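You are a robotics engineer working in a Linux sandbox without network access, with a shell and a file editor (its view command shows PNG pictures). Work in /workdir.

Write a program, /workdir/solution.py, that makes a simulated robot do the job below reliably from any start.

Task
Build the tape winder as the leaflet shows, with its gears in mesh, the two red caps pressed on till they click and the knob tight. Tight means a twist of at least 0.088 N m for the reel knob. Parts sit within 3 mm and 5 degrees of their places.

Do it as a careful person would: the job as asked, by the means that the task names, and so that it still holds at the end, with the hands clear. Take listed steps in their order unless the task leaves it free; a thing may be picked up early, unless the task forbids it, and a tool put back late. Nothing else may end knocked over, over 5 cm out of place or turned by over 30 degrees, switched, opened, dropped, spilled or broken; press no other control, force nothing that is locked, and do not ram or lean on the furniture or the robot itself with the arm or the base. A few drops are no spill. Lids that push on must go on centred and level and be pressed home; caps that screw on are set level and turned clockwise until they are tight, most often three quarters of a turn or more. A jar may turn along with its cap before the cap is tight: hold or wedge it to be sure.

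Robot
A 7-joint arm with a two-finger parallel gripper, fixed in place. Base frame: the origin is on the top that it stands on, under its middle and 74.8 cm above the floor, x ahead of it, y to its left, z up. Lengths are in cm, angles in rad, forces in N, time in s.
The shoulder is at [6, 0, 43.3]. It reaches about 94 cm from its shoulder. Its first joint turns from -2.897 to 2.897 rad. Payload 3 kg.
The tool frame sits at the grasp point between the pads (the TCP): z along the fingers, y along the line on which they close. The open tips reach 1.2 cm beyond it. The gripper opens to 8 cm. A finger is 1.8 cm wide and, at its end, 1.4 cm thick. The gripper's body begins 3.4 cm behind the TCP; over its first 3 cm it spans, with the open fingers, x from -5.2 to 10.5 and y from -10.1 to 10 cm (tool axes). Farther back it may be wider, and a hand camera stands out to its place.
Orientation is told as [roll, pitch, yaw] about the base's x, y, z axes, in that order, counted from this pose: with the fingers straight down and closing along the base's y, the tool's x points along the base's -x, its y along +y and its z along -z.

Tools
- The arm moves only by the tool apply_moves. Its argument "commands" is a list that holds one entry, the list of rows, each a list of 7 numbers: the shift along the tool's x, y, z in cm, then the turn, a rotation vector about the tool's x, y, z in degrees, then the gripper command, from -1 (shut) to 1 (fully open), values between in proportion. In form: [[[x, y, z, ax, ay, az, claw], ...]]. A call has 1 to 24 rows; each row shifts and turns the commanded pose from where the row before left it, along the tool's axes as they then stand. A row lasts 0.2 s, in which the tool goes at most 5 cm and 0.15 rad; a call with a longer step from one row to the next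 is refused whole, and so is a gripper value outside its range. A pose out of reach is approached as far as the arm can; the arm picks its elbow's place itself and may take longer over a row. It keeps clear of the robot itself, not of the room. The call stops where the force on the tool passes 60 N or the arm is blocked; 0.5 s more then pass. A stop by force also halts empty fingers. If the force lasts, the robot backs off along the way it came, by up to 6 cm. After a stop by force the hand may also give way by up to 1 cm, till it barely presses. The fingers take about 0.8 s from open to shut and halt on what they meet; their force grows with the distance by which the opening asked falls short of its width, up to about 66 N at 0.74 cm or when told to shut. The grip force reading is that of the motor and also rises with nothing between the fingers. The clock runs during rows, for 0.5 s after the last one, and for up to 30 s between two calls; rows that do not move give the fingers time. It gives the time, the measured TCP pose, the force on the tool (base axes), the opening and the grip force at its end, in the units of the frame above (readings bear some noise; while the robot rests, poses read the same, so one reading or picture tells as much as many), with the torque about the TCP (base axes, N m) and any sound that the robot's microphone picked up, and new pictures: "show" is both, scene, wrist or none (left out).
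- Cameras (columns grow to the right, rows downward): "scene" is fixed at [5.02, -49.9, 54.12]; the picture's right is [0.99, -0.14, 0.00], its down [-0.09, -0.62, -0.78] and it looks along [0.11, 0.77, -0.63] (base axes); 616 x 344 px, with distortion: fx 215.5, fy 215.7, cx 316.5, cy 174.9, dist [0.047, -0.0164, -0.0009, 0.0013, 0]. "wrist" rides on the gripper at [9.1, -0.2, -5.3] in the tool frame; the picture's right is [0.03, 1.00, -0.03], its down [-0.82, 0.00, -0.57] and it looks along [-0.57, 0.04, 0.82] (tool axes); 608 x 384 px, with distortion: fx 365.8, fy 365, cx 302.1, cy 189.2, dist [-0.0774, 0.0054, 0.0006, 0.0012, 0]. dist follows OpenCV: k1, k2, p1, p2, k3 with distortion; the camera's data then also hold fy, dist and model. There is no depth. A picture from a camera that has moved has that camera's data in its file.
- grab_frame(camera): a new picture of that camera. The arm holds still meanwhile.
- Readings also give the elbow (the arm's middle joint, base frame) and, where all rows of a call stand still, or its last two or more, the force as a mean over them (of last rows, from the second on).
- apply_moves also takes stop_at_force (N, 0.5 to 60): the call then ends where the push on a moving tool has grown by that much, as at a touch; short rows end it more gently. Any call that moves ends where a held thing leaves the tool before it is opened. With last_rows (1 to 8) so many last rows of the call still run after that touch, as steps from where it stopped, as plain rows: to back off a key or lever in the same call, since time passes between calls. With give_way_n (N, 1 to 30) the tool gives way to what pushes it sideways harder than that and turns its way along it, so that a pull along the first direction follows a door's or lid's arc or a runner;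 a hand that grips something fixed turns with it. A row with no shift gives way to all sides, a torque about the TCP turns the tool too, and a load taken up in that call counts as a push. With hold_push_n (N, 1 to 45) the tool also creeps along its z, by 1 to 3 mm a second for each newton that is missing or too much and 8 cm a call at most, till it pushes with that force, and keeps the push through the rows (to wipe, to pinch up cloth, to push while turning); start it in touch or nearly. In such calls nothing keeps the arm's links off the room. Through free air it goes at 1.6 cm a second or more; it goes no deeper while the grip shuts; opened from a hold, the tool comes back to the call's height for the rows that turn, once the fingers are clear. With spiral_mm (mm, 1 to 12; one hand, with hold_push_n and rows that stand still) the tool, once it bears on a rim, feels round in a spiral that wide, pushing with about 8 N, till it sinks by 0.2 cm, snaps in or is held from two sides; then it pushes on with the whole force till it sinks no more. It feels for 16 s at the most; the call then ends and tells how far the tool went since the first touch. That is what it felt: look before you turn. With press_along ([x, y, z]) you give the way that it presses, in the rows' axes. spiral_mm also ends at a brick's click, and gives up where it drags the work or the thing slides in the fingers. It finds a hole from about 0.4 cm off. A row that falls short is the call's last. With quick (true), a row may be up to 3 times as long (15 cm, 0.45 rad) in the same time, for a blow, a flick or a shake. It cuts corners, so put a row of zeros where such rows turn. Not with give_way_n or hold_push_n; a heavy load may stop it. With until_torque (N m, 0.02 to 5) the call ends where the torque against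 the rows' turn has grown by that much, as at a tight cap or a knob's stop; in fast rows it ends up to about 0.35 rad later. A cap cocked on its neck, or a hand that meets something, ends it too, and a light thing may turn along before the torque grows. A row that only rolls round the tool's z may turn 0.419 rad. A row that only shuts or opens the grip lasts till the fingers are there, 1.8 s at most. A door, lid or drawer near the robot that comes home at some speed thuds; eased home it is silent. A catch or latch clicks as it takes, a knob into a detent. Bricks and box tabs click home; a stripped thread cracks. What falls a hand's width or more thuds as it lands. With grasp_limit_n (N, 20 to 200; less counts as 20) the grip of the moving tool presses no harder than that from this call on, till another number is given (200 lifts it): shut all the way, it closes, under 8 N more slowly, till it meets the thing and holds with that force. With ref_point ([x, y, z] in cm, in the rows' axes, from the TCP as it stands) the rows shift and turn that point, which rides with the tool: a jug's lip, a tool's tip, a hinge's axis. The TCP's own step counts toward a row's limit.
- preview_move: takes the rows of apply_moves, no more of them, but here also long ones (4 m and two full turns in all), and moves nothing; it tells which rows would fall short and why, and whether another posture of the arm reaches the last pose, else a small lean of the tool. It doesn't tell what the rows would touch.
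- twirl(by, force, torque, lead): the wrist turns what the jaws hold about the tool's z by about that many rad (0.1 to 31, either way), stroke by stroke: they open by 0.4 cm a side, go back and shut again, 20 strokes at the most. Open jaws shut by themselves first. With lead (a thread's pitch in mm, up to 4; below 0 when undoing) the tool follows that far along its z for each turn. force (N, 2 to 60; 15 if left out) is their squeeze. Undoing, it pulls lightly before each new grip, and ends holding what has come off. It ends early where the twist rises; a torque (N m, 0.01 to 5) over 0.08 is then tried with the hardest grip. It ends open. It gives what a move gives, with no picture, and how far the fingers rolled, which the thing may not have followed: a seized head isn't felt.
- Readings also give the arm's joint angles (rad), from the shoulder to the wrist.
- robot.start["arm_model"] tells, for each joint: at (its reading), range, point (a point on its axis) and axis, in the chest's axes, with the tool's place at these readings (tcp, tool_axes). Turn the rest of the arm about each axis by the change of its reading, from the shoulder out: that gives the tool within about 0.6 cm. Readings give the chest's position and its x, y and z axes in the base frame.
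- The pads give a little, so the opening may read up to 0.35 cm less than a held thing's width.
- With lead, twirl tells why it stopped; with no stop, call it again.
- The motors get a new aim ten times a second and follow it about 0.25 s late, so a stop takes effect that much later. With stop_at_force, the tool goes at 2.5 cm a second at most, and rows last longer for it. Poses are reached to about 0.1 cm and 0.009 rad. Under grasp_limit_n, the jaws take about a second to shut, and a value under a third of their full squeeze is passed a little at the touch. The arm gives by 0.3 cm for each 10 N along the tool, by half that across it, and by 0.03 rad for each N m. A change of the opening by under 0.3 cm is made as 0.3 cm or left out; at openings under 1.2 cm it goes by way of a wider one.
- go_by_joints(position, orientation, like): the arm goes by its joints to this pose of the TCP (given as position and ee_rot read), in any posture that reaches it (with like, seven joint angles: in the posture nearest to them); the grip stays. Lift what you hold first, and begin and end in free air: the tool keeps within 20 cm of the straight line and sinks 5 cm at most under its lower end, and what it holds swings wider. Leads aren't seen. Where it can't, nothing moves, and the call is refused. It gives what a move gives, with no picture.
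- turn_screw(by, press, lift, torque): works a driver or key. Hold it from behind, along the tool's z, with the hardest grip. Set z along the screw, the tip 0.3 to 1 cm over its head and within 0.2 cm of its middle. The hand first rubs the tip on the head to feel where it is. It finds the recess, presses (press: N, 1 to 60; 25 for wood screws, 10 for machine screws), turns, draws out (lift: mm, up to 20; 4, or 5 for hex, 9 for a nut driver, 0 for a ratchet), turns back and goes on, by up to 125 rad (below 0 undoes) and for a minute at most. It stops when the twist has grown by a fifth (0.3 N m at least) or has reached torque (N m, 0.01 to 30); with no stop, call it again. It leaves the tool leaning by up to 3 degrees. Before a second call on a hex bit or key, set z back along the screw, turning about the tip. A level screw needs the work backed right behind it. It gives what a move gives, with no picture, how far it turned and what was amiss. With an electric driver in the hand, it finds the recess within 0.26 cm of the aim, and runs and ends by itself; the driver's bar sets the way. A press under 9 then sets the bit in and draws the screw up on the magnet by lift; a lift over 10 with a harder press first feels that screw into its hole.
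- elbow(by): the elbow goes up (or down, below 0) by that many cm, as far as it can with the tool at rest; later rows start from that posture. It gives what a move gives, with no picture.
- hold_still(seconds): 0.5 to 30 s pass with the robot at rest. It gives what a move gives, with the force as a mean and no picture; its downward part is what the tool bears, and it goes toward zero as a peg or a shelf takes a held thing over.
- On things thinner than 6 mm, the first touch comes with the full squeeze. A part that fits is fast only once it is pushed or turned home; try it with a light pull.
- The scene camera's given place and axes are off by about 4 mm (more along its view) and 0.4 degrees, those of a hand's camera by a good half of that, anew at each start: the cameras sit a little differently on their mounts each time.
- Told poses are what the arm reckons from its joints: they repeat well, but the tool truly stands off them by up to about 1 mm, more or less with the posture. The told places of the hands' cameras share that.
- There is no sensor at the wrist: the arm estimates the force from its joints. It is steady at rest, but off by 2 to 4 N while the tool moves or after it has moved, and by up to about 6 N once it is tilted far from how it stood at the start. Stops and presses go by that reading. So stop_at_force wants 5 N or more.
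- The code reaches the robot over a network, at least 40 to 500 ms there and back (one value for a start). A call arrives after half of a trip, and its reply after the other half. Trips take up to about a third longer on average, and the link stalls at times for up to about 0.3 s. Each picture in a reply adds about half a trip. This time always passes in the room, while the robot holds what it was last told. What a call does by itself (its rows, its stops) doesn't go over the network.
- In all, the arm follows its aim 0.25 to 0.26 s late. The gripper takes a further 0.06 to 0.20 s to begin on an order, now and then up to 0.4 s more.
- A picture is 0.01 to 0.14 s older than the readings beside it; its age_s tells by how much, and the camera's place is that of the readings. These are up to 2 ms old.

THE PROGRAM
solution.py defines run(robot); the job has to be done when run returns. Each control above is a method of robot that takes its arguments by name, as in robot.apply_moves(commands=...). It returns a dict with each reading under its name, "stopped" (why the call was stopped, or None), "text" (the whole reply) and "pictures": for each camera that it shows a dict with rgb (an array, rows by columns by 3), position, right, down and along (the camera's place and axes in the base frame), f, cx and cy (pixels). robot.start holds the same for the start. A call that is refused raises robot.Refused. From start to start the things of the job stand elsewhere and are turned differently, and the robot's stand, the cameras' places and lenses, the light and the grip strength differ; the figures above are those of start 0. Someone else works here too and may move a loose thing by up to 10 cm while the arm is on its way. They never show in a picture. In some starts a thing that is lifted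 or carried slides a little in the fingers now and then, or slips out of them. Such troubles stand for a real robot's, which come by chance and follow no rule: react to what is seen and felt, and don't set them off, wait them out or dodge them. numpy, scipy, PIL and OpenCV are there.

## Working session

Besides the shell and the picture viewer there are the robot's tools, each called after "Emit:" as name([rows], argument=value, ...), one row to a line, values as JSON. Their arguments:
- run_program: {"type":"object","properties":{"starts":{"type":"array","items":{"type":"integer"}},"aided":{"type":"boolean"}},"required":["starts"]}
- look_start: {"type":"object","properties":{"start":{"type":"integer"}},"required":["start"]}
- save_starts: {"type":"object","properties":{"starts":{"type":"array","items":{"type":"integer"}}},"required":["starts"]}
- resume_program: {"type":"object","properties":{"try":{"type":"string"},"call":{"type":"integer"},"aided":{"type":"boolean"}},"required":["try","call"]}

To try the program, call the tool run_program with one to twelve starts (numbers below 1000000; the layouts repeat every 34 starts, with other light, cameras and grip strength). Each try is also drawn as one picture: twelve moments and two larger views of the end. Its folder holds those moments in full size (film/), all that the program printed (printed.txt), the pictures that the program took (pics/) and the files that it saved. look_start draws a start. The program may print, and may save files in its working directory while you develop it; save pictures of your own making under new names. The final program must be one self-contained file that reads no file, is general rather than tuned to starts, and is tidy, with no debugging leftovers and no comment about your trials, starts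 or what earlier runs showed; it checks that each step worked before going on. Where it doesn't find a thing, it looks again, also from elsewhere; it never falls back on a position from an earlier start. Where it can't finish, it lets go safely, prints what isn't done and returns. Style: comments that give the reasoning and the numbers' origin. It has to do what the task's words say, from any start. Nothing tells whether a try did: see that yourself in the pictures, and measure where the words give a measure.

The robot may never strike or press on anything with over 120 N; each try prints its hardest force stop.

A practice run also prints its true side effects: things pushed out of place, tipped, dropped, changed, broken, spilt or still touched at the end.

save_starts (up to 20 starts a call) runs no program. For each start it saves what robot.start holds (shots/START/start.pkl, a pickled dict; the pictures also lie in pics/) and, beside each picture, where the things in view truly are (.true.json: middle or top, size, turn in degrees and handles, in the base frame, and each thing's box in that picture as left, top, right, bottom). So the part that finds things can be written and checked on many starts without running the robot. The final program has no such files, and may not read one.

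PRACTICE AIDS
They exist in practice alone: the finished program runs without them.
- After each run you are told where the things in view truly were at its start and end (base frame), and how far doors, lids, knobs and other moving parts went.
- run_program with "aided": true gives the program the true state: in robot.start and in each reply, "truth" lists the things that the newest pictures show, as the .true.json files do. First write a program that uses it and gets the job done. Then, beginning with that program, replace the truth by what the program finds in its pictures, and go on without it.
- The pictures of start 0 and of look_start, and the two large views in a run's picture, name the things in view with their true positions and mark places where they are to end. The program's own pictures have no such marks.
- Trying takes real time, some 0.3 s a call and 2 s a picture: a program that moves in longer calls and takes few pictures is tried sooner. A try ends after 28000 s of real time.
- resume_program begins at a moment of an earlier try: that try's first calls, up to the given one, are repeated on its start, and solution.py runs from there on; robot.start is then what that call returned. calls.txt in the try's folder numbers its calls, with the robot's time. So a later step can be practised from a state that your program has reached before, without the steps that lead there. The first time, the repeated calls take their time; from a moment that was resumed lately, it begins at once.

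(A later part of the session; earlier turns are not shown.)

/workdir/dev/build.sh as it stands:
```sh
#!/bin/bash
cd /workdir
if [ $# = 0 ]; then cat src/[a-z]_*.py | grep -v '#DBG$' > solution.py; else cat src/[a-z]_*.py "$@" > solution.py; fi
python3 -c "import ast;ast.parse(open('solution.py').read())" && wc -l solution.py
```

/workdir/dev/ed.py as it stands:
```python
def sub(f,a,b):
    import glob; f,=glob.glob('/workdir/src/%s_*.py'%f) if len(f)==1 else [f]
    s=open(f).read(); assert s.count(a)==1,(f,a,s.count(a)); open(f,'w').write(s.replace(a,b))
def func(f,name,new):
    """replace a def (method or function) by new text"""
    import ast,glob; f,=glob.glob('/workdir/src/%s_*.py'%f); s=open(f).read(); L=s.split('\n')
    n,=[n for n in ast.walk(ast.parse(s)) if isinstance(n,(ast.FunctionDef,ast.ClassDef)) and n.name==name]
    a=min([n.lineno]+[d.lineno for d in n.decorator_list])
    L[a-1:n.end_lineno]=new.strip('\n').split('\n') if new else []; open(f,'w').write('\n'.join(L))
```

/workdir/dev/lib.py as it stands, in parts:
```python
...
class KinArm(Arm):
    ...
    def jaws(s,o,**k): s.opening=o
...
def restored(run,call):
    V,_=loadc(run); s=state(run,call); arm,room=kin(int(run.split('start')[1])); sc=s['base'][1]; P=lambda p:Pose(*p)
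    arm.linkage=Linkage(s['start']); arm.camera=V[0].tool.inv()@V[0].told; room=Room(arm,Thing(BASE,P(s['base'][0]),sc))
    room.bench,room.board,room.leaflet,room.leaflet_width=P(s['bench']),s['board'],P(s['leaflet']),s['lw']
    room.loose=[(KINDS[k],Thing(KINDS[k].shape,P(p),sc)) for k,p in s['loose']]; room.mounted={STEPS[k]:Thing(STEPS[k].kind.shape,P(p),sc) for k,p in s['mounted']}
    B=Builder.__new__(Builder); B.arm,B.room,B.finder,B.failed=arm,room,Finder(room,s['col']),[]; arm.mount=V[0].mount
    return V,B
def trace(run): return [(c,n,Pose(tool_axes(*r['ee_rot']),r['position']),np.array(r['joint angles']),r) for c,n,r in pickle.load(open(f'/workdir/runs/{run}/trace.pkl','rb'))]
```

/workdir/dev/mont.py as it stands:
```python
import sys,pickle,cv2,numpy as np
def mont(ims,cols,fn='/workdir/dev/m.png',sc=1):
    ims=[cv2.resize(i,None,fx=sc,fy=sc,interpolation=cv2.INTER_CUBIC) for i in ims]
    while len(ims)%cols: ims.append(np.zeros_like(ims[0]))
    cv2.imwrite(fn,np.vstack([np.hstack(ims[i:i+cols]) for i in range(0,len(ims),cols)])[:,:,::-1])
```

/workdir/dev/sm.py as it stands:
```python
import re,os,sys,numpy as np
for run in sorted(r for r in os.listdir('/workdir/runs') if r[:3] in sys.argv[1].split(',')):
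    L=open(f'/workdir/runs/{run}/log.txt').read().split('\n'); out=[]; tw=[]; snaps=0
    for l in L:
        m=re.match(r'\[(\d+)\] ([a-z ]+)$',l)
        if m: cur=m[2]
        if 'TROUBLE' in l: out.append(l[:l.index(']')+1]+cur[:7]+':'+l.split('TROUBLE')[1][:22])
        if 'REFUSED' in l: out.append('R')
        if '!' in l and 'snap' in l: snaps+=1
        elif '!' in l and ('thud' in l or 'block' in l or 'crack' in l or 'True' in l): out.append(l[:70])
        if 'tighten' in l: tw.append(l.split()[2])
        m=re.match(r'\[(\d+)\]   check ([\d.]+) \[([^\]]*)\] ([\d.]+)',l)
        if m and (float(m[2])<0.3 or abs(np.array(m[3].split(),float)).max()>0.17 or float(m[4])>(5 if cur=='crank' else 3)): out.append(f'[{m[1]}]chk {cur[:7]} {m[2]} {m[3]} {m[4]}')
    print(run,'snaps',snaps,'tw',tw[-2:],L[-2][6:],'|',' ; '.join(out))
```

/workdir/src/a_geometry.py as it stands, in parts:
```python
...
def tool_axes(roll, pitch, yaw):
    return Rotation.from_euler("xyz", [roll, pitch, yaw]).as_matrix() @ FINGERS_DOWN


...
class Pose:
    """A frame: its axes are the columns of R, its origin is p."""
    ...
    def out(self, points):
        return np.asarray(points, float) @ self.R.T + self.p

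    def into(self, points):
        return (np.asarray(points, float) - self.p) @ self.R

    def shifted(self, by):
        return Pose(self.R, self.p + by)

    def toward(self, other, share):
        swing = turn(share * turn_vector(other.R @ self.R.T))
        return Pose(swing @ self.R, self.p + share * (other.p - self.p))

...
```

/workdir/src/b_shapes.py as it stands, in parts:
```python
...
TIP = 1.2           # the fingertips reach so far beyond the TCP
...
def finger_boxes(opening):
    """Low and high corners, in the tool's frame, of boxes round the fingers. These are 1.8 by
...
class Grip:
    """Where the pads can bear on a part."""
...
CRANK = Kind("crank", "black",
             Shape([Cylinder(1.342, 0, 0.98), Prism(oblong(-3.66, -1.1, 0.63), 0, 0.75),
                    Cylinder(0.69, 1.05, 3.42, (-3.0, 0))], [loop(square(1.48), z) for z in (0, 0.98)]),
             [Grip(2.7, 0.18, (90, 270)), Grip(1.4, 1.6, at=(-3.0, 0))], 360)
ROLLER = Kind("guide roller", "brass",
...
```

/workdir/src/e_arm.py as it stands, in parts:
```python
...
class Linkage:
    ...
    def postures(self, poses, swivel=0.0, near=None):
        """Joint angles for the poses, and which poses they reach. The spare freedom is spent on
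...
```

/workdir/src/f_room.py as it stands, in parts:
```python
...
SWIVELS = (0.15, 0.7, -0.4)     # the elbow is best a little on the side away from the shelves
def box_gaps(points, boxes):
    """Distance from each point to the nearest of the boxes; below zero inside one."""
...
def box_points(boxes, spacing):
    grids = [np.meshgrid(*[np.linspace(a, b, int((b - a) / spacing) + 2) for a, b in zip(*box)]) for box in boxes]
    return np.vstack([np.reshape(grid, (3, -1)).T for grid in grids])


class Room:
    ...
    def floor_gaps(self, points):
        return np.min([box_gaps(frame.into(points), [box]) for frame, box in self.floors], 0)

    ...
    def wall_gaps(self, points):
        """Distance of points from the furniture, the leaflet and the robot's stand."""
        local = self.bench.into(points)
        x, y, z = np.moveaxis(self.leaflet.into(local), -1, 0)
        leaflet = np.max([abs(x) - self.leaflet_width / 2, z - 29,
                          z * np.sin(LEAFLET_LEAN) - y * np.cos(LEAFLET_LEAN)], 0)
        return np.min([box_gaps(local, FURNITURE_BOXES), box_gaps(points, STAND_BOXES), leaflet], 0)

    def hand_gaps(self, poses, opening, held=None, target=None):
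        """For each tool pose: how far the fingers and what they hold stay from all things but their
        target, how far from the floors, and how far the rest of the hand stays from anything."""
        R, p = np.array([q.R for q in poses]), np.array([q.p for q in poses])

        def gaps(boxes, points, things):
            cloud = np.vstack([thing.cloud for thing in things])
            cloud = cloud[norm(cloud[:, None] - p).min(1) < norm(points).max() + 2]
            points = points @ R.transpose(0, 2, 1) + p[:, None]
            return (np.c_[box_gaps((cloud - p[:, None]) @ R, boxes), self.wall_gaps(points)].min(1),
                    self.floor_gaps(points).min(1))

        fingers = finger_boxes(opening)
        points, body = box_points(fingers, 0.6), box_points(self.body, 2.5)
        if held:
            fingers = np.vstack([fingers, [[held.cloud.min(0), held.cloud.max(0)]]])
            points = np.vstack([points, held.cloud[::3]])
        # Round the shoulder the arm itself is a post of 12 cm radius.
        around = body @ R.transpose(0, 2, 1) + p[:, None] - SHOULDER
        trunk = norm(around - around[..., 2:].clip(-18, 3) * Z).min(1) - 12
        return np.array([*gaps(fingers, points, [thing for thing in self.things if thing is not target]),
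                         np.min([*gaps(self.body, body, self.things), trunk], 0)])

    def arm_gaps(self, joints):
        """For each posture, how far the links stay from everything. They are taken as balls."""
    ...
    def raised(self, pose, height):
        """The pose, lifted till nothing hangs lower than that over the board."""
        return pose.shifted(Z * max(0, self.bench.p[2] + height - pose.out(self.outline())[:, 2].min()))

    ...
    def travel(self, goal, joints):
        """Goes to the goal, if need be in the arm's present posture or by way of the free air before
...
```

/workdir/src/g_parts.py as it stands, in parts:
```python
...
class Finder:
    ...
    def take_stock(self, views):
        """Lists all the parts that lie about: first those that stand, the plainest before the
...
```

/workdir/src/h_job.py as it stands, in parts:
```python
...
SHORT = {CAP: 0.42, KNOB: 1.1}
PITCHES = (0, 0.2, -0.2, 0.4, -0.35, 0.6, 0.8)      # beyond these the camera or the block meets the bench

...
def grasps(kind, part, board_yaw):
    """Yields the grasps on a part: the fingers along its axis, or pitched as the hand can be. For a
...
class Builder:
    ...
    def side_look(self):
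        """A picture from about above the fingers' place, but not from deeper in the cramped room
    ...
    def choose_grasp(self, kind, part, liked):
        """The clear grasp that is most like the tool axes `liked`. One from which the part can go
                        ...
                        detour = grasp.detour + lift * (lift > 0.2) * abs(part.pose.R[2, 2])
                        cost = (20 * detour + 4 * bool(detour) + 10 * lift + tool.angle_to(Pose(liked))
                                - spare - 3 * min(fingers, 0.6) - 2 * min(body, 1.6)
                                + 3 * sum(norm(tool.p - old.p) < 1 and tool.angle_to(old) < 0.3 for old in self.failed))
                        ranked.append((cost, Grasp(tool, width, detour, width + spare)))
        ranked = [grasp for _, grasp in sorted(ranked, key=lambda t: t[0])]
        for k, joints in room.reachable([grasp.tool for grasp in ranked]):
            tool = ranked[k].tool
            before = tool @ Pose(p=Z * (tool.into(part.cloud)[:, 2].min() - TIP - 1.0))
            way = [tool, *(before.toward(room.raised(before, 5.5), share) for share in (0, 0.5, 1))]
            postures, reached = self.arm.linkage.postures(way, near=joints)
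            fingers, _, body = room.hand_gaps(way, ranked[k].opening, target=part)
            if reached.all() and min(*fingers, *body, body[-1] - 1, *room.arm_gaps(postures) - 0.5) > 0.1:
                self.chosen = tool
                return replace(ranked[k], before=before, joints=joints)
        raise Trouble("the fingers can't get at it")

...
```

```bash
cd /workdir/dev; cat > t41.py <<'EOF'
from lib import *
import lib
lib.log=lambda *a:None
run,c,kind='031_start111',216,CRANK
V,B=restored(run,c-1); views=[v for v in V if v.tag<=c][-6:]; B.finder.take_stock(views); room,arm=B.room,B.arm
p=[p for k,p in room.loose if k is kind][0]; print(p.pose.p,np.degrees(p.pose.yaw))
P=[];K=[]
for yaw in range(0,360,10):
  for pitch in np.arange(-.8,1.3,.1):
    for roll in (0,):
      for dx in (0,):
        R=tool_axes(roll,pitch,np.radians(yaw)); tips=box_points(finger_boxes(3.2),.6)
        P.append(Pose(R,p.pose.p+Z*(0.15-(tips@R[2]).min())-R[:,2]*[1,1,0]*0.7)); K.append((yaw,round(pitch,1),roll))
g=np.hstack([room.hand_gaps(P[i:i+100],3.2,target=p) for i in range(0,len(P),100)]); m=np.minimum(g[0],g[2])
for i in np.argsort(-m)[:25]:
    o=[(bool(ok[0]),round(room.arm_gaps(q)[0],1),q[0]) for q,ok in (arm.linkage.postures([P[i]],s) for s in SWIVELS)]
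    print(K[i],g[:,i],[x[:2] for x in o],o[0][2],round(box_gaps(P[i].into(p.cloud),finger_boxes(3.1)).min(),2))
EOF
python3 t41.py | sed 's/np.float64//g'
```

```text
[ 12.99 -13.3    0.35] -34.048647544736255
(330, (1.0), 0) [ 2.8   0.14 -0.02] [(True, (2.7)), (True, (2.7)), (True, (-5.6))] [-0.92  0.79  0.04  2.58 -0.46  0.8   0.15] 0.26
(300, (1.0), 0) [ 3.07  0.14 -0.02] [(True, (2.3)), (True, (2.3)), (True, (-2.9))] [-1.23  0.79  0.1   2.56 -0.19  0.8   0.13] 0.26
(280, (1.0), 0) [ 3.39  0.14 -0.02] [(True, (2.7)), (True, (2.7)), (True, (2.2))] [-1.45  0.8   0.14  2.57 -0.03  0.77  0.13] 0.26
(320, (1.0), 0) [ 2.84  0.14 -0.02] [(True, (2.4)), (True, (2.4)), (True, (-5.8))] [-1.02  0.79  0.06  2.57 -0.36  0.81  0.14] 0.25
(0, (1.0), 0) [ 2.61  0.14 -0.02] [(True, (-4.0)), (True, (2.7)), (True, (-11.7))] [-0.64  0.8  -0.01  2.63 -0.79  0.78  0.24] 0.25
(270, (1.0), 0) [ 3.49  0.14 -0.02] [(True, (2.7)), (True, (2.7)), (True, (2.7))] [-1.57  0.8   0.17  2.59  0.05  0.75  0.13] 0.07
(340, (1.0), 0) [ 2.78  0.14 -0.02] [(True, (0.8)), (True, (2.7)), (True, (-7.5))] [-0.82  0.79  0.02  2.59 -0.56  0.79  0.17] 0.26
(290, (1.0), 0) [ 3.23  0.14 -0.02] [(True, (2.7)), (True, (2.7)), (True, (-0.4))] [-1.34  0.8   0.12  2.57 -0.11  0.79  0.13] 0.26
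(260, (1.0), 0) [ 3.02  0.14 -0.02] [(True, (2.7)), (True, (2.7)), (True, (2.7))] [-1.69  0.81  0.19  2.61  0.12  0.72  0.13] -0.23
(310, (1.0), 0) [ 2.94  0.14 -0.02] [(True, (2.2)), (True, (2.2)), (True, (-5.3))] [-1.13  0.79  0.08  2.56 -0.28  0.81  0.13] 0.25
(350, (1.0), 0) [ 2.71  0.14 -0.02] [(True, (-1.7)), (True, (2.7)), (True, (-9.7))] [-0.72  0.79  0.    2.61 -0.67  0.79  0.2 ] 0.25
(0, (0.9), 0) [ 2.24  0.14 -0.13] [(True, (-2.7)), (True, (3.9)), (True, (-10.7))] [-0.67  0.76 -0.02  2.68 -0.9   0.68  0.28] 0.25
(350, (0.9), 0) [ 2.33  0.14 -0.13] [(True, (-0.9)), (True, (3.9)), (True, (-8.3))] [-0.74  0.75 -0.02  2.67 -0.75  0.67  0.23] 0.25
(340, (0.9), 0) [ 2.4   0.14 -0.13] [(True, (1.2)), (True, (3.9)), (True, (-6.7))] [-0.82  0.75 -0.01  2.66 -0.62  0.67  0.19] 0.26
(300, (0.9), 0) [ 2.69  0.14 -0.13] [(True, (3.8)), (True, (3.8)), (True, (-2.6))] [-1.22  0.75  0.08  2.64 -0.2   0.67  0.13] 0.26
(320, (0.9), 0) [ 2.46  0.14 -0.13] [(True, (3.9)), (True, (3.9)), (True, (-7.3))] [-1.01  0.75  0.04  2.64 -0.39  0.68  0.15] 0.25
(280, (0.9), 0) [ 3.06  0.14 -0.13] [(True, (3.9)), (True, (3.9)), (True, (2.0))] [-1.45  0.76  0.14  2.65 -0.03  0.64  0.13] 0.26
(260, (0.9), 0) [ 2.76  0.14 -0.13] [(True, (3.9)), (True, (3.9)), (True, (3.9))] [-1.69  0.77  0.21  2.68  0.12  0.58  0.14] -0.29
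(290, (0.9), 0) [ 2.87  0.14 -0.13] [(True, (3.9)), (True, (3.9)), (True, (-0.3))] [-1.33  0.75  0.11  2.64 -0.12  0.66  0.13] 0.26
(310, (0.9), 0) [ 2.54  0.14 -0.13] [(True, (3.8)), (True, (3.8)), (True, (-4.9))] [-1.12  0.75  0.06  2.64 -0.3   0.68  0.14] 0.25
(330, (0.9), 0) [ 2.43  0.14 -0.13] [(True, (3.5)), (True, (3.9)), (True, (-7.1))] [-0.92  0.75  0.01  2.65 -0.5   0.67  0.17] 0.26
(270, (0.9), 0) [ 3.26  0.14 -0.13] [(True, (3.9)), (True, (3.9)), (True, (3.9))] [-1.56  0.76  0.17  2.66  0.05  0.62  0.13] 0.06
(260, (0.8), 0) [ 2.38  0.14 -0.17] [(True, (5.1)), (True, (5.1)), (True, (5.1))] [-1.7   0.74  0.22  2.75  0.11  0.44  0.16] -0.31
(280, (0.8), 0) [ 2.69  0.14 -0.17] [(True, (5.1)), (True, (5.1)), (True, (1.8))] [-1.43  0.72  0.13  2.72 -0.03  0.5   0.14] 0.26
(310, (0.8), 0) [ 2.18  0.14 -0.17] [(True, (5.1)), (True, (5.1)), (True, (-3.8))] [-1.09  0.71  0.03  2.71 -0.31  0.54  0.14] 0.25
```

```bash
cd /workdir/dev; cat > e13.py <<'EOF'
from ed import *
sub('f',"clip(-18, 3)","clip(-16, 3)")
sub('h',"0.6, 0.8)      # beyond","0.6, 0.8, 1.0)     # beyond")
sub('b',"[Grip(2.7, 0.18, (90, 270)), Grip(1.4, 1.6, at=(-3.0, 0))], 360)","[Grip(2.7, 0.18, (90, 270)), Grip(1.4, 1.6, at=(-3.0, 0)), Grip(2.7, 0.18)], 360)")
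EOF
python3 e13.py; cat > t42.py <<'EOF'
from lib import *
import lib
run,c,kind='031_start111',216,CRANK
lib.log=lambda *a:None
V,B=restored(run,c-1); views=[v for v in V if v.tag<=c][-6:]; B.finder.take_stock(views); room,arm=B.room,B.arm
lib.log=print
p=[p for k,p in room.loose if k is kind][0]
T={c:(P,q,r) for c,n,P,q,r in trace(run)}; c0=max(k for k in T if k<=c); arm.aim=arm.pose=T[c0][0]; arm.joints=T[c0][1]; arm.log=True
for g in grasps(kind,p,room.bench.yaw):
    tool=g.tool; before = tool @ Pose(p=Z * (tool.into(p.cloud)[:, 2].min() - TIP - 1.0))
    way = [tool, *(before.toward(room.raised(before, 5.5), share) for share in (0, 0.5, 1))]
    f,_,b=room.hand_gaps(way,g.width+.6,target=p)
    if b[0]>0: q,ok=arm.linkage.postures(way,0.15); print(round(g.detour,2),f,b,ok,room.arm_gaps(q),q[:,3])
g=B.choose_grasp(kind,p,arm.aim.R); print(g.detour); arm.jaws(g.opening)
print(room.travel(room.raised(g.before,5.5),g.joints)); B.side_look()
EOF
python3 t42.py 2>&1 | tail -40
```

```text
1.1 [ 1.    1.08  0.11 -0.24] [0.01 2.64 2.82 2.7 ] [ True  True  True  True] [4.05 6.1  7.53 8.96] [2.67 2.63 2.66 2.68]
1.1 [ 0.97  0.55 -0.28 -0.67] [0.   2.16 2.19 2.75] [ True  True  True  True] [4.05 6.33 7.6  8.81] [2.67 2.62 2.64 2.67]
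Traceback (most recent call last):
  File "/workdir/dev/t42.py", line 14, in <module>
    g=B.choose_grasp(kind,p,arm.aim.R); print(g.detour); arm.jaws(g.opening)
  File "/workdir/src/h_job.py", line 146, in choose_grasp
    raise Trouble("the fingers can't get at it")
lib.Trouble: the fingers can't get at it
```

```bash
cd /workdir/dev; cat > e14.py <<'EOF'
from ed import *
sub('h','''            before = tool @ Pose(p=Z * (tool.into(part.cloud)[:, 2].min() - TIP - 1.0))
            way = [tool, *(before.toward(room.raised(before, 5.5), share) for share in (0, 0.5, 1))]
            postures, reached = self.arm.linkage.postures(way, near=joints)
            fingers, _, body = room.hand_gaps(way, ranked[k].opening, target=part)
            if reached.all() and min(*fingers, *body, body[-1] - 1, *room.arm_gaps(postures) - 0.5) > 0.1:
                self.chosen = tool
                return replace(ranked[k], before=before, joints=joints)
''','''            for run_up in (1, 4):       # the longer one leads in under the robot's plate
                before = tool @ Pose(p=Z * (tool.into(part.cloud)[:, 2].min() - TIP - run_up))
                way = [tool, *(before.toward(room.raised(before, 5.5), share) for share in (0, 0.5, 1))]
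                postures, reached = self.arm.linkage.postures(way, near=joints)
                fingers, _, body = room.hand_gaps(way, ranked[k].opening, target=part)
                if reached.all() and min(*fingers, *body, body[-1] - 1, *room.arm_gaps(postures) - 0.5) > 0.1:
                    self.chosen = tool
                    return replace(ranked[k], before=before, joints=joints)
''')
sub('f',"clip(-16, 3)","clip(-18, 3)")
EOF
python3 e14.py; python3 t42.py 2>&1 | tail -12; echo ---; sed -i 's/clip(-18, 3)/clip(-16, 3)/' ../src/f_room.py;  python3 t42.py 2>&1 | tail -12
```

```text
1.1 [ 1.    1.08  0.11 -0.24] [0.01 2.64 2.42 1.8 ] [ True  True  True  True] [4.05 6.1  7.53 8.96] [2.67 2.63 2.66 2.68]
1.1 [ 0.97  0.55 -0.28 -0.67] [0.   2.16 2.19 2.5 ] [ True  True  True  True] [4.05 6.33 7.6  8.81] [2.67 2.62 2.64 2.67]
Traceback (most recent call last):
  File "/workdir/dev/t42.py", line 14, in <module>
    g=B.choose_grasp(kind,p,arm.aim.R); print(g.detour); arm.jaws(g.opening)
  File "/workdir/src/h_job.py", line 147, in choose_grasp
    raise Trouble("the fingers can't get at it")
lib.Trouble: the fingers can't get at it
---
1.1 [ 1.    1.08  0.11 -0.24] [0.01 2.64 2.82 2.7 ] [ True  True  True  True] [4.05 6.1  7.53 8.96] [2.67 2.63 2.66 2.68]
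1.1 [ 0.97  0.55 -0.28 -0.67] [0.   2.16 2.19 2.75] [ True  True  True  True] [4.05 6.33 7.6  8.81] [2.67 2.62 2.64 2.67]
Traceback (most recent call last):
  File "/workdir/dev/t42.py", line 14, in <module>
    g=B.choose_grasp(kind,p,arm.aim.R); print(g.detour); arm.jaws(g.opening)
  File "/workdir/src/h_job.py", line 147, in choose_grasp
    raise Trouble("the fingers can't get at it")
lib.Trouble: the fingers can't get at it
```

```bash
cd /workdir/dev; sed -i 's/clip(-16, 3)/clip(-18, 3)/' ../src/f_room.py; cat > t43.py <<'EOF'
from lib import *
import lib
run,c,kind='031_start111',216,CRANK
lib.log=lambda *a:None
V,B=restored(run,c-1); views=[v for v in V if v.tag<=c][-6:]; B.finder.take_stock(views); room,arm=B.room,B.arm
p=[p for k,p in room.loose if k is kind][0]; print(room.body[3:])
for g in grasps(kind,p,room.bench.yaw):
    tool=g.tool.shifted(Z*0.28); before = tool @ Pose(p=Z * (tool.into(p.cloud)[:, 2].min() - TIP - 4.0))
    way = [tool, *(before.toward(room.raised(before, 5.5), share) for share in (0, 0.5, 1))]
    f,_,b=room.hand_gaps(way,g.width+.6,target=p); pts=box_points(room.body,2.5); w=room.wall_gaps(tool.out(pts)); fl=room.floor_gaps(tool.out(pts))
    if b[0]>-0.1: print(round(g.detour,2),f,b,'wall %.2f'%w.min(),pts[w.argmin()],tool.out(pts[w.argmin()]),'floor %.2f'%fl.min())
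EOF
python3 t43.py 2>&1 | tail -24
```

```text
[[[  7.27  -2.82  -8.07]
  [ 11.27   1.98  -4.07]]

 [[  2.    -1.92 -10.07]
  [  8.87   1.08  -5.37]]]
1.3 [1.94 2.34 2.19 2.15] [0.13 3.19 2.91 2.64] wall 0.13 [ 7.27 -2.82 -4.07] [ 10.49 -10.79  10.33] floor 0.84
1.3 [2.19 2.47 2.26 2.21] [0.13 3.65 3.32 3.01] wall 0.13 [ 7.27 -2.82 -4.07] [  9.92 -11.53  10.33] floor 0.84
1.3 [1.9  2.07 1.81 1.74] [0.12 4.07 3.93 3.64] wall 0.12 [ 7.27 -2.82 -4.07] [  9.55 -12.38  10.32] floor 0.84
1.3 [1.71 1.74 1.42 1.33] [0.06 3.74 3.76 3.49] wall 0.06 [ 4.29  1.08 -5.37] [ 14.35 -13.36   9.1 ] floor 0.84
```

```bash
cd /workdir; grep -n "clip(-1[68], 3)" src/f_room.py; dev/build.sh dev/debug.py
```

```text
107:        trunk = norm(around - around[..., 2:].clip(-18, 3) * Z).min(1) - 12
1859 solution.py
```

Emit:
run_program(starts=[136,139,140,141,142,143,144,152,156,158,164,169])

```text
start 136: the program ran to its end; ended at 1064 s after 534 calls; force stops 0; side effects: none; picture: runs/032_start136/film.png
truly, at the start (base frame, cm): large gear middle [52.7, 1.1, 1.7], turned 29.0 degrees; idler gear middle [41.0, -0.2, 0.5], turned 166.0 degrees; reel gear middle [66.7, 23.0, 2.0], turned 175.0 degrees; crank middle [35.4, 18.3, 1.8], turned 95.0 degrees; lower flange middle [69.5, 11.0, 0.9], turned 170.0 degrees; label tape coil middle [82.2, 20.6, 0.7], turned -39.0 degrees; upper flange middle [76.9, 32.1, 0.7], turned -170.0 degrees; guide roller middle [77.5, 11.8, 1.1], turned -137.0 degrees; spindle cap middle [48.9, 5.9, 0.6], turned -152.0 degrees; reel knob middle [53.7, 13.5, 0.7], turned 65.0 degrees; leaflet middle [50.7, 44.2, 12.2], turned 14.0 degrees; winder base middle [51.6, 20.2, 3.8], turned 14.0 degrees; work board middle [52.8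, 15.5, -0.4], turned 14.0 degrees
truly, at the end (base frame, cm): large gear middle [45.8, 18.7, 3.2], turned 13.0 degrees; idler gear middle [49.6, 19.6, 2.1], turned -31.0 degrees; crank middle [44.7, 18.4, 5.6], turned 14.0 degrees; lower flange middle [52.5, 20.4, 4.7], turned -166.0 degrees; label tape coil middle [52.5, 20.3, 4.8], turned -50.0 degrees; upper flange middle [52.4, 20.4, 6.1], turned 159.0 degrees; guide roller middle [59.0, 20.5, 4.7], turned -155.0 degrees; spindle cap middle [45.8, 18.7, 5.5], turned 175.0 degrees; spindle cap middle [49.6, 19.7, 3.2], turned -168.0 degrees; reel knob middle [52.4, 20.4, 7.5], turned 21.0 degrees; winder base middle [51.6, 20.2, 3.8], turned 14.0 degrees; work board middle [52.8, 15.5, -0.4], turned 14.0 degrees; leaflet middle [50.7, 44.2, 12.2], turned 14.0 degrees
The winder is built.

start 139: the program ran to its end; ended at 954 s after 463 calls; force stops 0; side effects: none; picture: runs/032_start139/film.png
truly, at the start (base frame, cm): large gear middle [16.6, -26.4, 2.2], turned -59.0 degrees; idler gear middle [17.3, -57.2, 1.1], turned -155.0 degrees; reel gear middle [36.5, -52.7, 2.5], turned -167.0 degrees; crank middle [5.7, -37.5, 2.3], turned 145.0 degrees; lower flange middle [51.4, -60.1, 1.4], turned 115.0 degrees; label tape coil middle [48.2, -52.5, 1.1], turned -19.0 degrees; upper flange middle [21.3, -65.3, 1.1], turned -148.0 degrees; guide roller middle [40.4, -64.4, 1.7], turned -169.0 degrees; spindle cap middle [8.9, -48.0, 0.4], turned 7.0 degrees; spindle cap middle [23.0, -50.8, 1.2], turned -38.0 degrees; reel knob middle [15.2, -44.0, 1.3], turned 111.0 degrees; work board middle [23.7, -41.8, 0.2], turned -57.0 degrees; winder base middle [27.7, -39.2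, 4.3], turned -57.0 degrees
truly, at the end (base frame, cm): large gear middle [24.6, -34.4, 3.7], turned -57.0 degrees; idler gear middle [26.6, -37.5, 2.6], turned 15.0 degrees; crank middle [24.0, -33.4, 6.0], turned -57.0 degrees; lower flange middle [28.2, -39.9, 5.2], turned 123.0 degrees; upper flange middle [28.2, -39.9, 6.5], turned -149.0 degrees; guide roller middle [30.3, -46.0, 5.2], turned 176.0 degrees; spindle cap middle [24.6, -34.4, 5.9], turned 97.0 degrees; spindle cap middle [26.6, -37.6, 3.7], turned -98.0 degrees; reel knob middle [28.1, -40.0, 7.9], turned -150.0 degrees; winder base middle [27.7, -39.2, 4.3], turned -57.0 degrees; work board middle [23.7, -41.8, 0.2], turned -57.0 degrees; leaflet middle [52.0, -23.3, 13.8], turned -69.0 degrees
The winder is built.

start 140: the program ran to its end; ended at 1111 s after 552 calls; force stops 0; side effects: none; picture: runs/032_start140/film.png
truly, at the start (base frame, cm): large gear middle [18.5, -31.5, 1.9], turned 8.0 degrees; idler gear middle [40.9, -42.0, 0.8], turned 61.0 degrees; reel gear middle [49.4, -36.2, 2.2], turned 52.0 degrees; crank middle [23.0, -38.2, 2.0], turned -14.0 degrees; lower flange middle [44.8, -51.7, 1.1], turned -35.0 degrees; label tape coil middle [68.9, -43.1, 0.6], turned 91.0 degrees; upper flange middle [28.4, -43.1, 0.9], turned 26.0 degrees; guide roller middle [55.7, -51.6, 1.3], turned -138.0 degrees; spindle cap middle [42.3, -47.0, 0.9], turned 162.0 degrees; spindle cap middle [29.7, -27.4, 0.9], turned 79.0 degrees; reel knob middle [38.3, -36.2, 1.0], turned 117.0 degrees
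truly, at the end (base frame, cm): large gear middle [34.9, -23.5, 3.5], turned 49.0 degrees; idler gear middle [37.9, -26.1, 2.3], turned -84.0 degrees; crank middle [34.0, -22.8, 5.9], turned -41.0 degrees; lower flange middle [40.1, -28.0, 5.0], turned -40.0 degrees; label tape coil middle [40.1, -28.0, 5.1], turned 78.0 degrees; upper flange middle [40.1, -28.0, 6.4], turned 26.0 degrees; guide roller middle [44.1, -33.3, 5.0], turned -154.0 degrees; spindle cap middle [34.9, -23.5, 5.8], turned 161.0 degrees; reel knob middle [40.1, -28.0, 7.8], turned 113.0 degrees; winder base middle [39.4, -27.4, 4.0], turned -40.0 degrees; work board middle [36.4, -31.0, -0.2], turned -40.0 degrees; leaflet middle [52.4, -4.3, 12.7], turned -49.0 degrees
tape coil: it no longer lies where it was seen
tape coil: it no longer lies where it was seen
The winder is built.

start 141: the program ran to its end; ended at 1208 s after 539 calls; force stops 0; side effects: none; picture: runs/032_start141/film.png
truly, at the start (base frame, cm): large gear middle [27.1, 27.0, 1.7], turned -150.0 degrees; idler gear middle [30.5, 17.7, 0.5], turned 63.0 degrees; reel gear middle [65.7, 29.5, 2.0], turned -152.0 degrees; crank middle [23.7, 20.1, 1.8], turned 126.0 degrees; lower flange middle [69.3, 48.8, 0.6], turned -98.0 degrees; label tape coil middle [77.6, 32.9, 0.6], turned -124.0 degrees; upper flange middle [59.0, 27.5, 0.7], turned 117.0 degrees; guide roller middle [63.5, 53.5, 1.1], turned 145.0 degrees; spindle cap middle [60.8, 34.7, 0.6], turned -42.0 degrees; spindle cap middle [43.5, 22.4, 0.6], turned -71.0 degrees; reel knob middle [50.7, 17.9, 0.7], turned -104.0 degrees; winder base middle [42.1, 32.4, 3.9], turned 30.0 degrees; leaflet middle [32.5, 59.9, 12.0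], turned 39.0 degrees; work board middle [44.5, 28.3, -0.4], turned 30.0 degrees
truly, at the end (base frame, cm): large gear middle [36.8, 29.3, 3.3], turned -146.0 degrees; idler gear middle [40.3, 31.4, 2.1], turned -138.0 degrees; crank middle [35.8, 28.6, 5.8], turned 34.0 degrees; lower flange middle [42.9, 32.9, 4.9], turned -150.0 degrees; label tape coil middle [42.9, 32.9, 5.0], turned -107.0 degrees; upper flange middle [43.0, 32.9, 6.4], turned 132.0 degrees; guide roller middle [49.6, 34.9, 4.9], turned 130.0 degrees; spindle cap middle [36.8, 29.3, 5.7], turned -57.0 degrees; spindle cap middle [40.3, 31.4, 3.3], turned -115.0 degrees; reel knob middle [43.0, 32.9, 7.8], turned -101.0 degrees; winder base middle [42.2, 32.4, 3.9], turned 30.0 degrees; work board middle [44.5, 28.3, -0.4], turned 30.0 degrees; leaflet middle [32.5, 59.9, 12.0], turned 39.0 degrees
The winder is built.

start 142: the program ran to its end; ended at 919 s after 470 calls; force stops 0; side effects: none; picture: runs/032_start142/film.png
truly, at the start (base frame, cm): large gear middle [37.3, 17.5, 2.4], turned -179.0 degrees; idler gear middle [38.1, 1.4, 1.1], turned 78.0 degrees; reel gear middle [68.8, 11.9, 2.7], turned 21.0 degrees; crank middle [30.6, 7.9, 2.5], turned 179.0 degrees; lower flange middle [84.0, 25.9, 1.3], turned 93.0 degrees; label tape coil middle [51.7, -3.2, 1.3], turned 7.0 degrees; upper flange middle [76.3, -0.2, 1.2], turned 54.0 degrees; guide roller middle [67.7, -4.7, 0.9], turned -149.0 degrees; spindle cap middle [50.9, 2.4, 1.2], turned -100.0 degrees; reel knob middle [48.9, 6.1, 1.3], turned 49.0 degrees; winder base middle [53.8, 15.1, 4.7], turned 1.0 degrees; work board middle [53.9, 10.4, 0.1], turned 1.0 degrees; leaflet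 middle [59.3, 43.5, 12.5], turned -10.0 degrees
truly, at the end (base frame, cm): large gear middle [47.2, 14.9, 4.1], turned -179.0 degrees; idler gear middle [51.5, 15.0, 2.8], turned -104.0 degrees; reel gear middle [54.9, 15.1, 4.4], turned 1.0 degrees; crank middle [45.9, 14.9, 6.8], turned 1.0 degrees; lower flange middle [54.9, 15.1, 5.8], turned 91.0 degrees; label tape coil middle [54.9, 15.2, 5.9], turned -7.0 degrees; upper flange middle [54.9, 15.1, 7.4], turned 39.0 degrees; guide roller middle [62.1, 13.5, 5.8], turned 122.0 degrees; spindle cap middle [47.2, 14.9, 6.7], turned 82.0 degrees; reel knob middle [54.8, 15.1, 9.0], turned 0.0 degrees; winder base middle [53.8, 15.1, 4.7], turned 1.0 degrees; work board middle [54.0, 10.4, 0.1], turned 1.0 degrees; leaflet middle [59.3, 43.5, 12.5], turned -10.0 degrees
The winder is built.

start 143: the program ran to its end; ended at 1069 s after 519 calls; force stops 0; side effects: none; picture: runs/032_start143/film.png
truly, at the start (base frame, cm): large gear middle [17.1, -29.7, 2.0], turned 53.0 degrees; idler gear middle [27.4, -8.4, 0.9], turned -16.0 degrees; reel gear middle [49.4, -40.7, 2.3], turned 33.0 degrees; crank middle [25.7, -19.2, 2.1], turned 30.0 degrees; lower flange middle [59.1, -55.6, 1.2], turned -148.0 degrees; label tape coil middle [45.8, -44.7, 1.0], turned -62.0 degrees; upper flange middle [41.1, -57.9, 1.0], turned 2.0 degrees; guide roller middle [22.5, -35.6, 1.4], turned 79.0 degrees; spindle cap middle [26.9, -47.3, 0.1], turned -98.0 degrees; reel knob middle [33.6, -42.1, 1.1], turned 31.0 degrees; leaflet middle [61.7, -19.3, 12.7], turned -54.0 degrees; winder base middle [40.0, -30.3, 4.1], turned -52.0 degrees; work board middle [36.2, -33.2, 0.0],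 turned -52.0 degrees
truly, at the end (base frame, cm): large gear middle [36.4, -25.6, 3.5], turned 37.0 degrees; idler gear middle [38.8, -28.7, 2.4], turned 173.0 degrees; crank middle [35.6, -24.7, 5.9], turned -53.0 degrees; lower flange middle [40.6, -31.0, 5.0], turned -142.0 degrees; upper flange middle [40.6, -31.0, 6.5], turned -13.0 degrees; guide roller middle [43.3, -36.9, 5.1], turned 79.0 degrees; spindle cap middle [36.4, -25.6, 5.8], turned 172.0 degrees; spindle cap middle [38.8, -28.7, 3.5], turned 24.0 degrees; reel knob middle [40.6, -31.0, 7.8], turned 97.0 degrees; winder base middle [40.0, -30.3, 4.1], turned -52.0 degrees; work board middle [36.2, -33.2, 0.0], turned -52.0 degrees; leaflet middle [61.7, -19.3, 12.7], turned -54.0 degrees
crank: it slipped out of the fingers
crank: it slipped out of the fingers
The winder is built.

start 144: the program ran to its end; ended at 1176 s after 536 calls; force stops 0; side effects: none; picture: runs/032_start144/film.png
truly, at the start (base frame, cm): large gear middle [16.6, 37.6, 2.1], turned -126.0 degrees; idler gear middle [29.5, 29.2, 0.8], turned 134.0 degrees; reel gear middle [54.5, 60.4, 2.4], turned -178.0 degrees; crank middle [19.5, 24.8, 2.2], turned 178.0 degrees; lower flange middle [37.1, 70.5, 1.2], turned 33.0 degrees; label tape coil middle [48.8, 52.9, 1.0], turned 76.0 degrees; upper flange middle [40.2, 57.9, 1.0], turned -107.0 degrees; guide roller middle [34.8, 59.9, 1.4], turned -5.0 degrees; spindle cap middle [43.1, 37.9, 0.9], turned 146.0 degrees; spindle cap middle [33.8, 44.1, 0.9], turned -43.0 degrees; reel knob middle [34.6, 35.2, 1.0], turned -118.0 degrees; work board middle [32.1, 45.9, -0.1], turned 54.0 degrees; winder base middle [28.3, 48.7, 4.3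], turned 54.0 degrees
truly, at the end (base frame, cm): large gear middle [24.5, 43.6, 3.7], turned -125.0 degrees; idler gear middle [27.0, 46.9, 2.5], turned -53.0 degrees; crank middle [23.8, 42.5, 6.3], turned 55.0 degrees; lower flange middle [29.0, 49.5, 5.3], turned -36.0 degrees; upper flange middle [29.0, 49.5, 6.9], turned -122.0 degrees; spindle cap middle [24.5, 43.5, 6.2], turned 146.0 degrees; spindle cap middle [27.0, 46.9, 3.7], turned -117.0 degrees; reel knob middle [28.9, 49.5, 8.4], turned 162.0 degrees; winder base middle [28.4, 48.7, 4.3], turned 53.0 degrees; work board middle [32.2, 45.9, -0.1], turned 53.0 degrees; leaflet middle [1.1, 58.9, 13.5], turned 37.0 degrees
tape coil: it has slipped between the fingers
The winder is built.

start 152: the program ran to its end; ended at 960 s after 512 calls; force stops 0; side effects: none; picture: runs/032_start152/film.png
truly, at the start (base frame, cm): large gear middle [24.3, 35.3, 2.2], turned -139.0 degrees; idler gear middle [46.0, 24.4, 0.9], turned -109.0 degrees; reel gear middle [58.2, 64.6, 2.5], turned -65.0 degrees; crank middle [21.7, 26.6, 2.3], turned -80.0 degrees; lower flange middle [56.3, 60.2, 1.3], turned -22.0 degrees; label tape coil middle [62.0, 41.1, 1.1], turned -20.0 degrees; upper flange middle [55.5, 48.9, 1.1], turned -150.0 degrees; guide roller middle [69.7, 48.8, 1.6], turned 29.0 degrees; spindle cap middle [50.2, 28.9, 1.0], turned -169.0 degrees; spindle cap middle [36.6, 30.2, 1.0], turned -14.0 degrees; reel knob middle [51.5, 39.0, 1.2], turned 129.0 degrees; work board middle [41.5, 39.8, 0.0], turned 41.0 degrees; winder base middle [38.3, 43.5, 4.5], turned 41.0 degrees
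truly, at the end (base frame, cm): large gear middle [33.5, 39.3, 3.9], turned -138.0 degrees; idler gear middle [36.7, 42.0, 2.6], turned 55.0 degrees; crank middle [32.5, 38.4, 6.5], turned 42.0 degrees; lower flange middle [39.1, 44.2, 5.5], turned -49.0 degrees; upper flange middle [39.1, 44.1, 7.0], turned -166.0 degrees; guide roller middle [45.5, 47.4, 5.5], turned 8.0 degrees; spindle cap middle [33.4, 39.3, 6.3], turned 175.0 degrees; reel knob middle [39.1, 44.1, 8.6], turned -14.0 degrees; winder base middle [38.3, 43.5, 4.5], turned 41.0 degrees; work board middle [41.5, 39.8, 0.0], turned 41.0 degrees; leaflet middle [18.6, 62.3, 12.9], turned 39.0 degrees
The winder is built.

start 156: the program ran to its end; ended at 939 s after 505 calls; force stops 0; side effects: none; picture: runs/032_start156/film.png
truly, at the start (base frame, cm): large gear middle [33.6, -6.7, 2.3], turned 174.0 degrees; idler gear middle [28.3, -21.6, 1.1], turned -12.0 degrees; reel gear middle [54.0, -32.8, 2.7], turned 21.0 degrees; crank middle [27.1, -1.8, 2.5], turned -76.0 degrees; lower flange middle [60.7, -30.0, 1.4], turned 27.0 degrees; label tape coil middle [74.7, -32.1, 0.9], turned 72.0 degrees; upper flange middle [67.7, -43.1, 0.9], turned -91.0 degrees; guide roller middle [45.7, -39.1, 1.7], turned 20.0 degrees; spindle cap middle [28.5, -32.0, 0.3], turned -64.0 degrees; spindle cap middle [30.9, -26.1, 1.2], turned -165.0 degrees; reel knob middle [37.6, -29.1, 1.3], turned 8.0 degrees; work board middle [42.0, -22.2, 0.1], turned -37.0 degrees; winder base middle [45.0, -18.3, 4.7], turned -37.0 degrees
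truly, at the end (base frame, cm): large gear middle [39.8, -14.3, 4.0], turned 143.0 degrees; idler gear middle [43.2, -17.0, 2.8], turned 157.0 degrees; reel gear middle [45.8, -19.0, 4.4], turned 52.0 degrees; crank middle [38.8, -13.5, 6.7], turned -37.0 degrees; lower flange middle [45.9, -19.0, 5.7], turned -38.0 degrees; label tape coil middle [45.8, -18.9, 5.8], turned 26.0 degrees; upper flange middle [45.8, -19.0, 7.3], turned -108.0 degrees; guide roller middle [50.4, -24.6, 5.7], turned 5.0 degrees; spindle cap middle [39.8, -14.4, 6.6], turned 26.0 degrees; spindle cap middle [43.2, -17.0, 4.0], turned -180.0 degrees; reel knob middle [45.8, -19.0, 8.8], turned -165.0 degrees; winder base middle [45.0, -18.4, 4.7], turned -37.0 degrees; work board middle [42.0, -22.3, 0.1], turned -37.0 degrees; leaflet middle [62.3, 0.0, 12.2], turned -40.0 degrees
The winder is built.

start 158: the program ran to its end; ended at 962 s after 466 calls; force stops 0; side effects: none; picture: runs/032_start158/film.png
truly, at the start (base frame, cm): large gear middle [29.6, -29.0, 2.0], turned 121.0 degrees; idler gear middle [9.9, -41.4, 0.0], turned 38.0 degrees; reel gear middle [17.2, -35.4, 2.3], turned 43.0 degrees; crank middle [23.8, -23.0, 2.1], turned 8.0 degrees; lower flange middle [35.8, -71.0, 1.2], turned -50.0 degrees; label tape coil middle [17.0, -48.6, 1.1], turned 111.0 degrees; upper flange middle [54.5, -68.1, 1.0], turned 133.0 degrees; guide roller middle [47.1, -53.5, 1.5], turned 12.0 degrees; spindle cap middle [21.0, -32.6, 1.0], turned 26.0 degrees; spindle cap middle [30.1, -52.5, 1.0], turned -148.0 degrees; reel knob middle [21.0, -52.7, 1.1], turned -15.0 degrees; winder base middle [35.4, -44.3, 4.1], turned -59.0 degrees; work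 board middle [31.5, -46.6, 0.0], turned -59.0 degrees
truly, at the end (base frame, cm): large gear middle [32.5, -39.3, 3.5], turned 122.0 degrees; idler gear middle [34.4, -42.6, 2.4], turned -44.0 degrees; crank middle [31.9, -38.3, 5.8], turned -58.0 degrees; lower flange middle [35.9, -45.0, 5.0], turned -60.0 degrees; upper flange middle [35.9, -45.0, 6.4], turned 142.0 degrees; guide roller middle [37.8, -51.2, 5.0], turned -64.0 degrees; spindle cap middle [32.5, -39.3, 5.7], turned 10.0 degrees; spindle cap middle [34.5, -42.6, 3.5], turned 153.0 degrees; reel knob middle [35.9, -45.0, 7.7], turned -41.0 degrees; winder base middle [35.5, -44.3, 4.1], turned -59.0 degrees; work board middle [31.5, -46.7, 0.0], turned -59.0 degrees; leaflet middle [54.5, -24.6, 12.4], turned -73.0 degrees
The winder is built.

start 164: the program ran to its end; ended at 956 s after 481 calls; force stops 0; side effects: none; picture: runs/032_start164/film.png
truly, at the start (base frame, cm): large gear middle [38.3, 10.2, 1.9], turned -85.0 degrees; idler gear middle [38.8, -1.0, 0.8], turned -45.0 degrees; reel gear middle [88.3, 7.6, 1.3], turned 59.0 degrees; crank middle [30.3, 4.7, 2.0], turned 61.0 degrees; lower flange middle [82.9, 18.1, 1.1], turned 15.0 degrees; label tape coil middle [79.7, -9.7, 0.9], turned -86.0 degrees; upper flange middle [68.2, -4.4, 0.9], turned 94.0 degrees; guide roller middle [78.9, 6.1, 1.3], turned 140.0 degrees; spindle cap middle [48.7, -3.0, 0.9], turned -57.0 degrees; reel knob middle [51.1, 1.9, 0.9], turned 152.0 degrees
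truly, at the end (base frame, cm): large gear middle [48.7, 11.1, 3.4], turned -91.0 degrees; idler gear middle [52.5, 10.9, 2.3], turned 99.0 degrees; reel gear middle [55.4, 10.8, 3.7], turned -2.0 degrees; crank middle [47.5, 11.1, 5.8], turned -1.0 degrees; lower flange middle [55.4, 10.8, 4.9], turned -1.0 degrees; label tape coil middle [55.5, 10.8, 5.0], turned -85.0 degrees; upper flange middle [55.5, 10.8, 6.3], turned 76.0 degrees; guide roller middle [61.7, 9.0, 4.9], turned 110.0 degrees; spindle cap middle [48.7, 11.1, 5.7], turned 101.0 degrees; spindle cap middle [52.5, 10.9, 3.4], turned -67.0 degrees; reel knob middle [55.4, 10.8, 7.7], turned -89.0 degrees; winder base middle [54.6, 10.8, 4.0], turned -2.0 degrees; work board middle [54.3, 6.0, -0.1], turned -2.0 degrees; leaflet middle [51.1, 33.7, 12.5], turned 0.0 degrees
lower flange: it slipped out of the fingers
The winder is built.

start 169: the program ran to its end; ended at 858 s after 467 calls; force stops 0; side effects: none; picture: runs/032_start169/film.png
truly, at the start (base frame, cm): large gear middle [29.0, 14.7, 2.2], turned 109.0 degrees; idler gear middle [31.6, 3.3, 0.9], turned -164.0 degrees; reel gear middle [75.3, -2.8, 2.5], turned -110.0 degrees; crank middle [42.5, -6.6, 2.3], turned -57.0 degrees; lower flange middle [76.7, 20.3, 1.3], turned -169.0 degrees; label tape coil middle [82.2, 10.6, 0.8], turned -173.0 degrees; upper flange middle [65.6, -5.0, 1.1], turned -14.0 degrees; guide roller middle [51.6, -6.5, 1.5], turned -3.0 degrees; spindle cap middle [32.9, -2.9, 1.0], turned -53.0 degrees; spindle cap middle [44.0, 2.7, 1.0], turned -132.0 degrees; reel knob middle [54.9, 1.7, 1.1], turned -140.0 degrees; leaflet middle [49.7, 39.4, 12.5], turned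 2.0 degrees; winder base middle [48.5, 11.8, 4.4], turned -1.0 degrees; work board middle [48.4, 7.1, 0.0], turned -1.0 degrees
truly, at the end (base frame, cm): large gear middle [42.2, 11.9, 3.8], turned 89.0 degrees; idler gear middle [46.3, 11.8, 2.6], turned -16.0 degrees; crank middle [41.0, 11.9, 6.3], turned 0.0 degrees; lower flange middle [49.5, 11.7, 5.4], turned 177.0 degrees; label tape coil middle [49.5, 11.8, 5.5], turned -179.0 degrees; upper flange middle [49.5, 11.8, 6.9], turned -30.0 degrees; guide roller middle [56.3, 10.0, 5.4], turned -17.0 degrees; spindle cap middle [42.2, 11.9, 6.2], turned -64.0 degrees; spindle cap middle [46.4, 11.8, 3.8], turned -177.0 degrees; reel knob middle [49.5, 11.7, 8.4], turned -72.0 degrees; winder base middle [48.5, 11.8, 4.4], turned -1.0 degrees; work board middle [48.4, 7.1, 0.0], turned -1.0 degrees; leaflet middle [49.7, 39.4, 12.5], turned 2.0 degrees
The winder is built.
```

```bash
cd /workdir && ls && wc -l src/*.py && cd dev && python3 sm.py 032 2>&1 | cut -c1-260
```

```text
dev
pics
runs
shots
solution.py
src
start0
  132 src/a_geometry.py
  302 src/b_shapes.py
  101 src/c_fit.py
  156 src/d_find.py
  148 src/e_arm.py
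  240 src/f_room.py
  189 src/g_parts.py
  540 src/h_job.py
 1808 total
032_start136 snaps 2 tw ['0.339', '0.460'] real 1697.466 cpu 188.630 | [237]chk crank 0.417  0.01 -0.    0.19 3.652
032_start139 snaps 2 tw ['0.681', '0.571'] real 1621.567 cpu 149.709 | [227]chk crank 0.497  0.1  -0.02  0.19 4.574
032_start140 snaps 2 tw ['0.210', '0.210'] real 1823.163 cpu 212.814 | R ; R ; R ; R ; R ; [225]chk crank 0.400 -0.01 -0.02  0.21 3.598 ; [326]tape co: it no longer lies whe ; [374]tape co: it no longer lies whe
032_start141 snaps 2 tw ['0.320', '0.532'] real 1848.160 cpu 198.748 | 
032_start142 snaps 2 tw ['0.340', '0.470'] real 1733.476 cpu 269.148 | 
032_start143 snaps 2 tw ['0.681', '0.691'] real 1926.977 cpu 353.922 | R ; [230]crank: it slipped out of the ; [258]crank: it slipped out of the
032_start144 snaps 2 tw ['0.431', '0.411'] real 1767.635 cpu 181.945 | [363]tape co: it has slipped betwee
032_start152 snaps 2 tw ['0.300', '0.270'] real 1601.499 cpu 171.975 | 
032_start156 snaps 2 tw ['0.371', '0.550'] real 1717.652 cpu 174.132 | 
032_start158 snaps 2 tw ['0.700', '0.791'] real 1830.795 cpu 271.521 | [219]chk crank 0.316 -0.12  0.06  0.22 3.297
032_start164 snaps 2 tw ['0.410', '0.450'] real 1543.532 cpu 164.619 | [280]chk red cap 0.557 0.   0.02 0.2  0.720 ; [296]lower f: it slipped out of the
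032_start169 snaps 2 tw ['0.490', '0.330'] real 1491.743 cpu 159.053 | [221]chk crank 0.347 -0.06 -0.01  0.19 2.320
```

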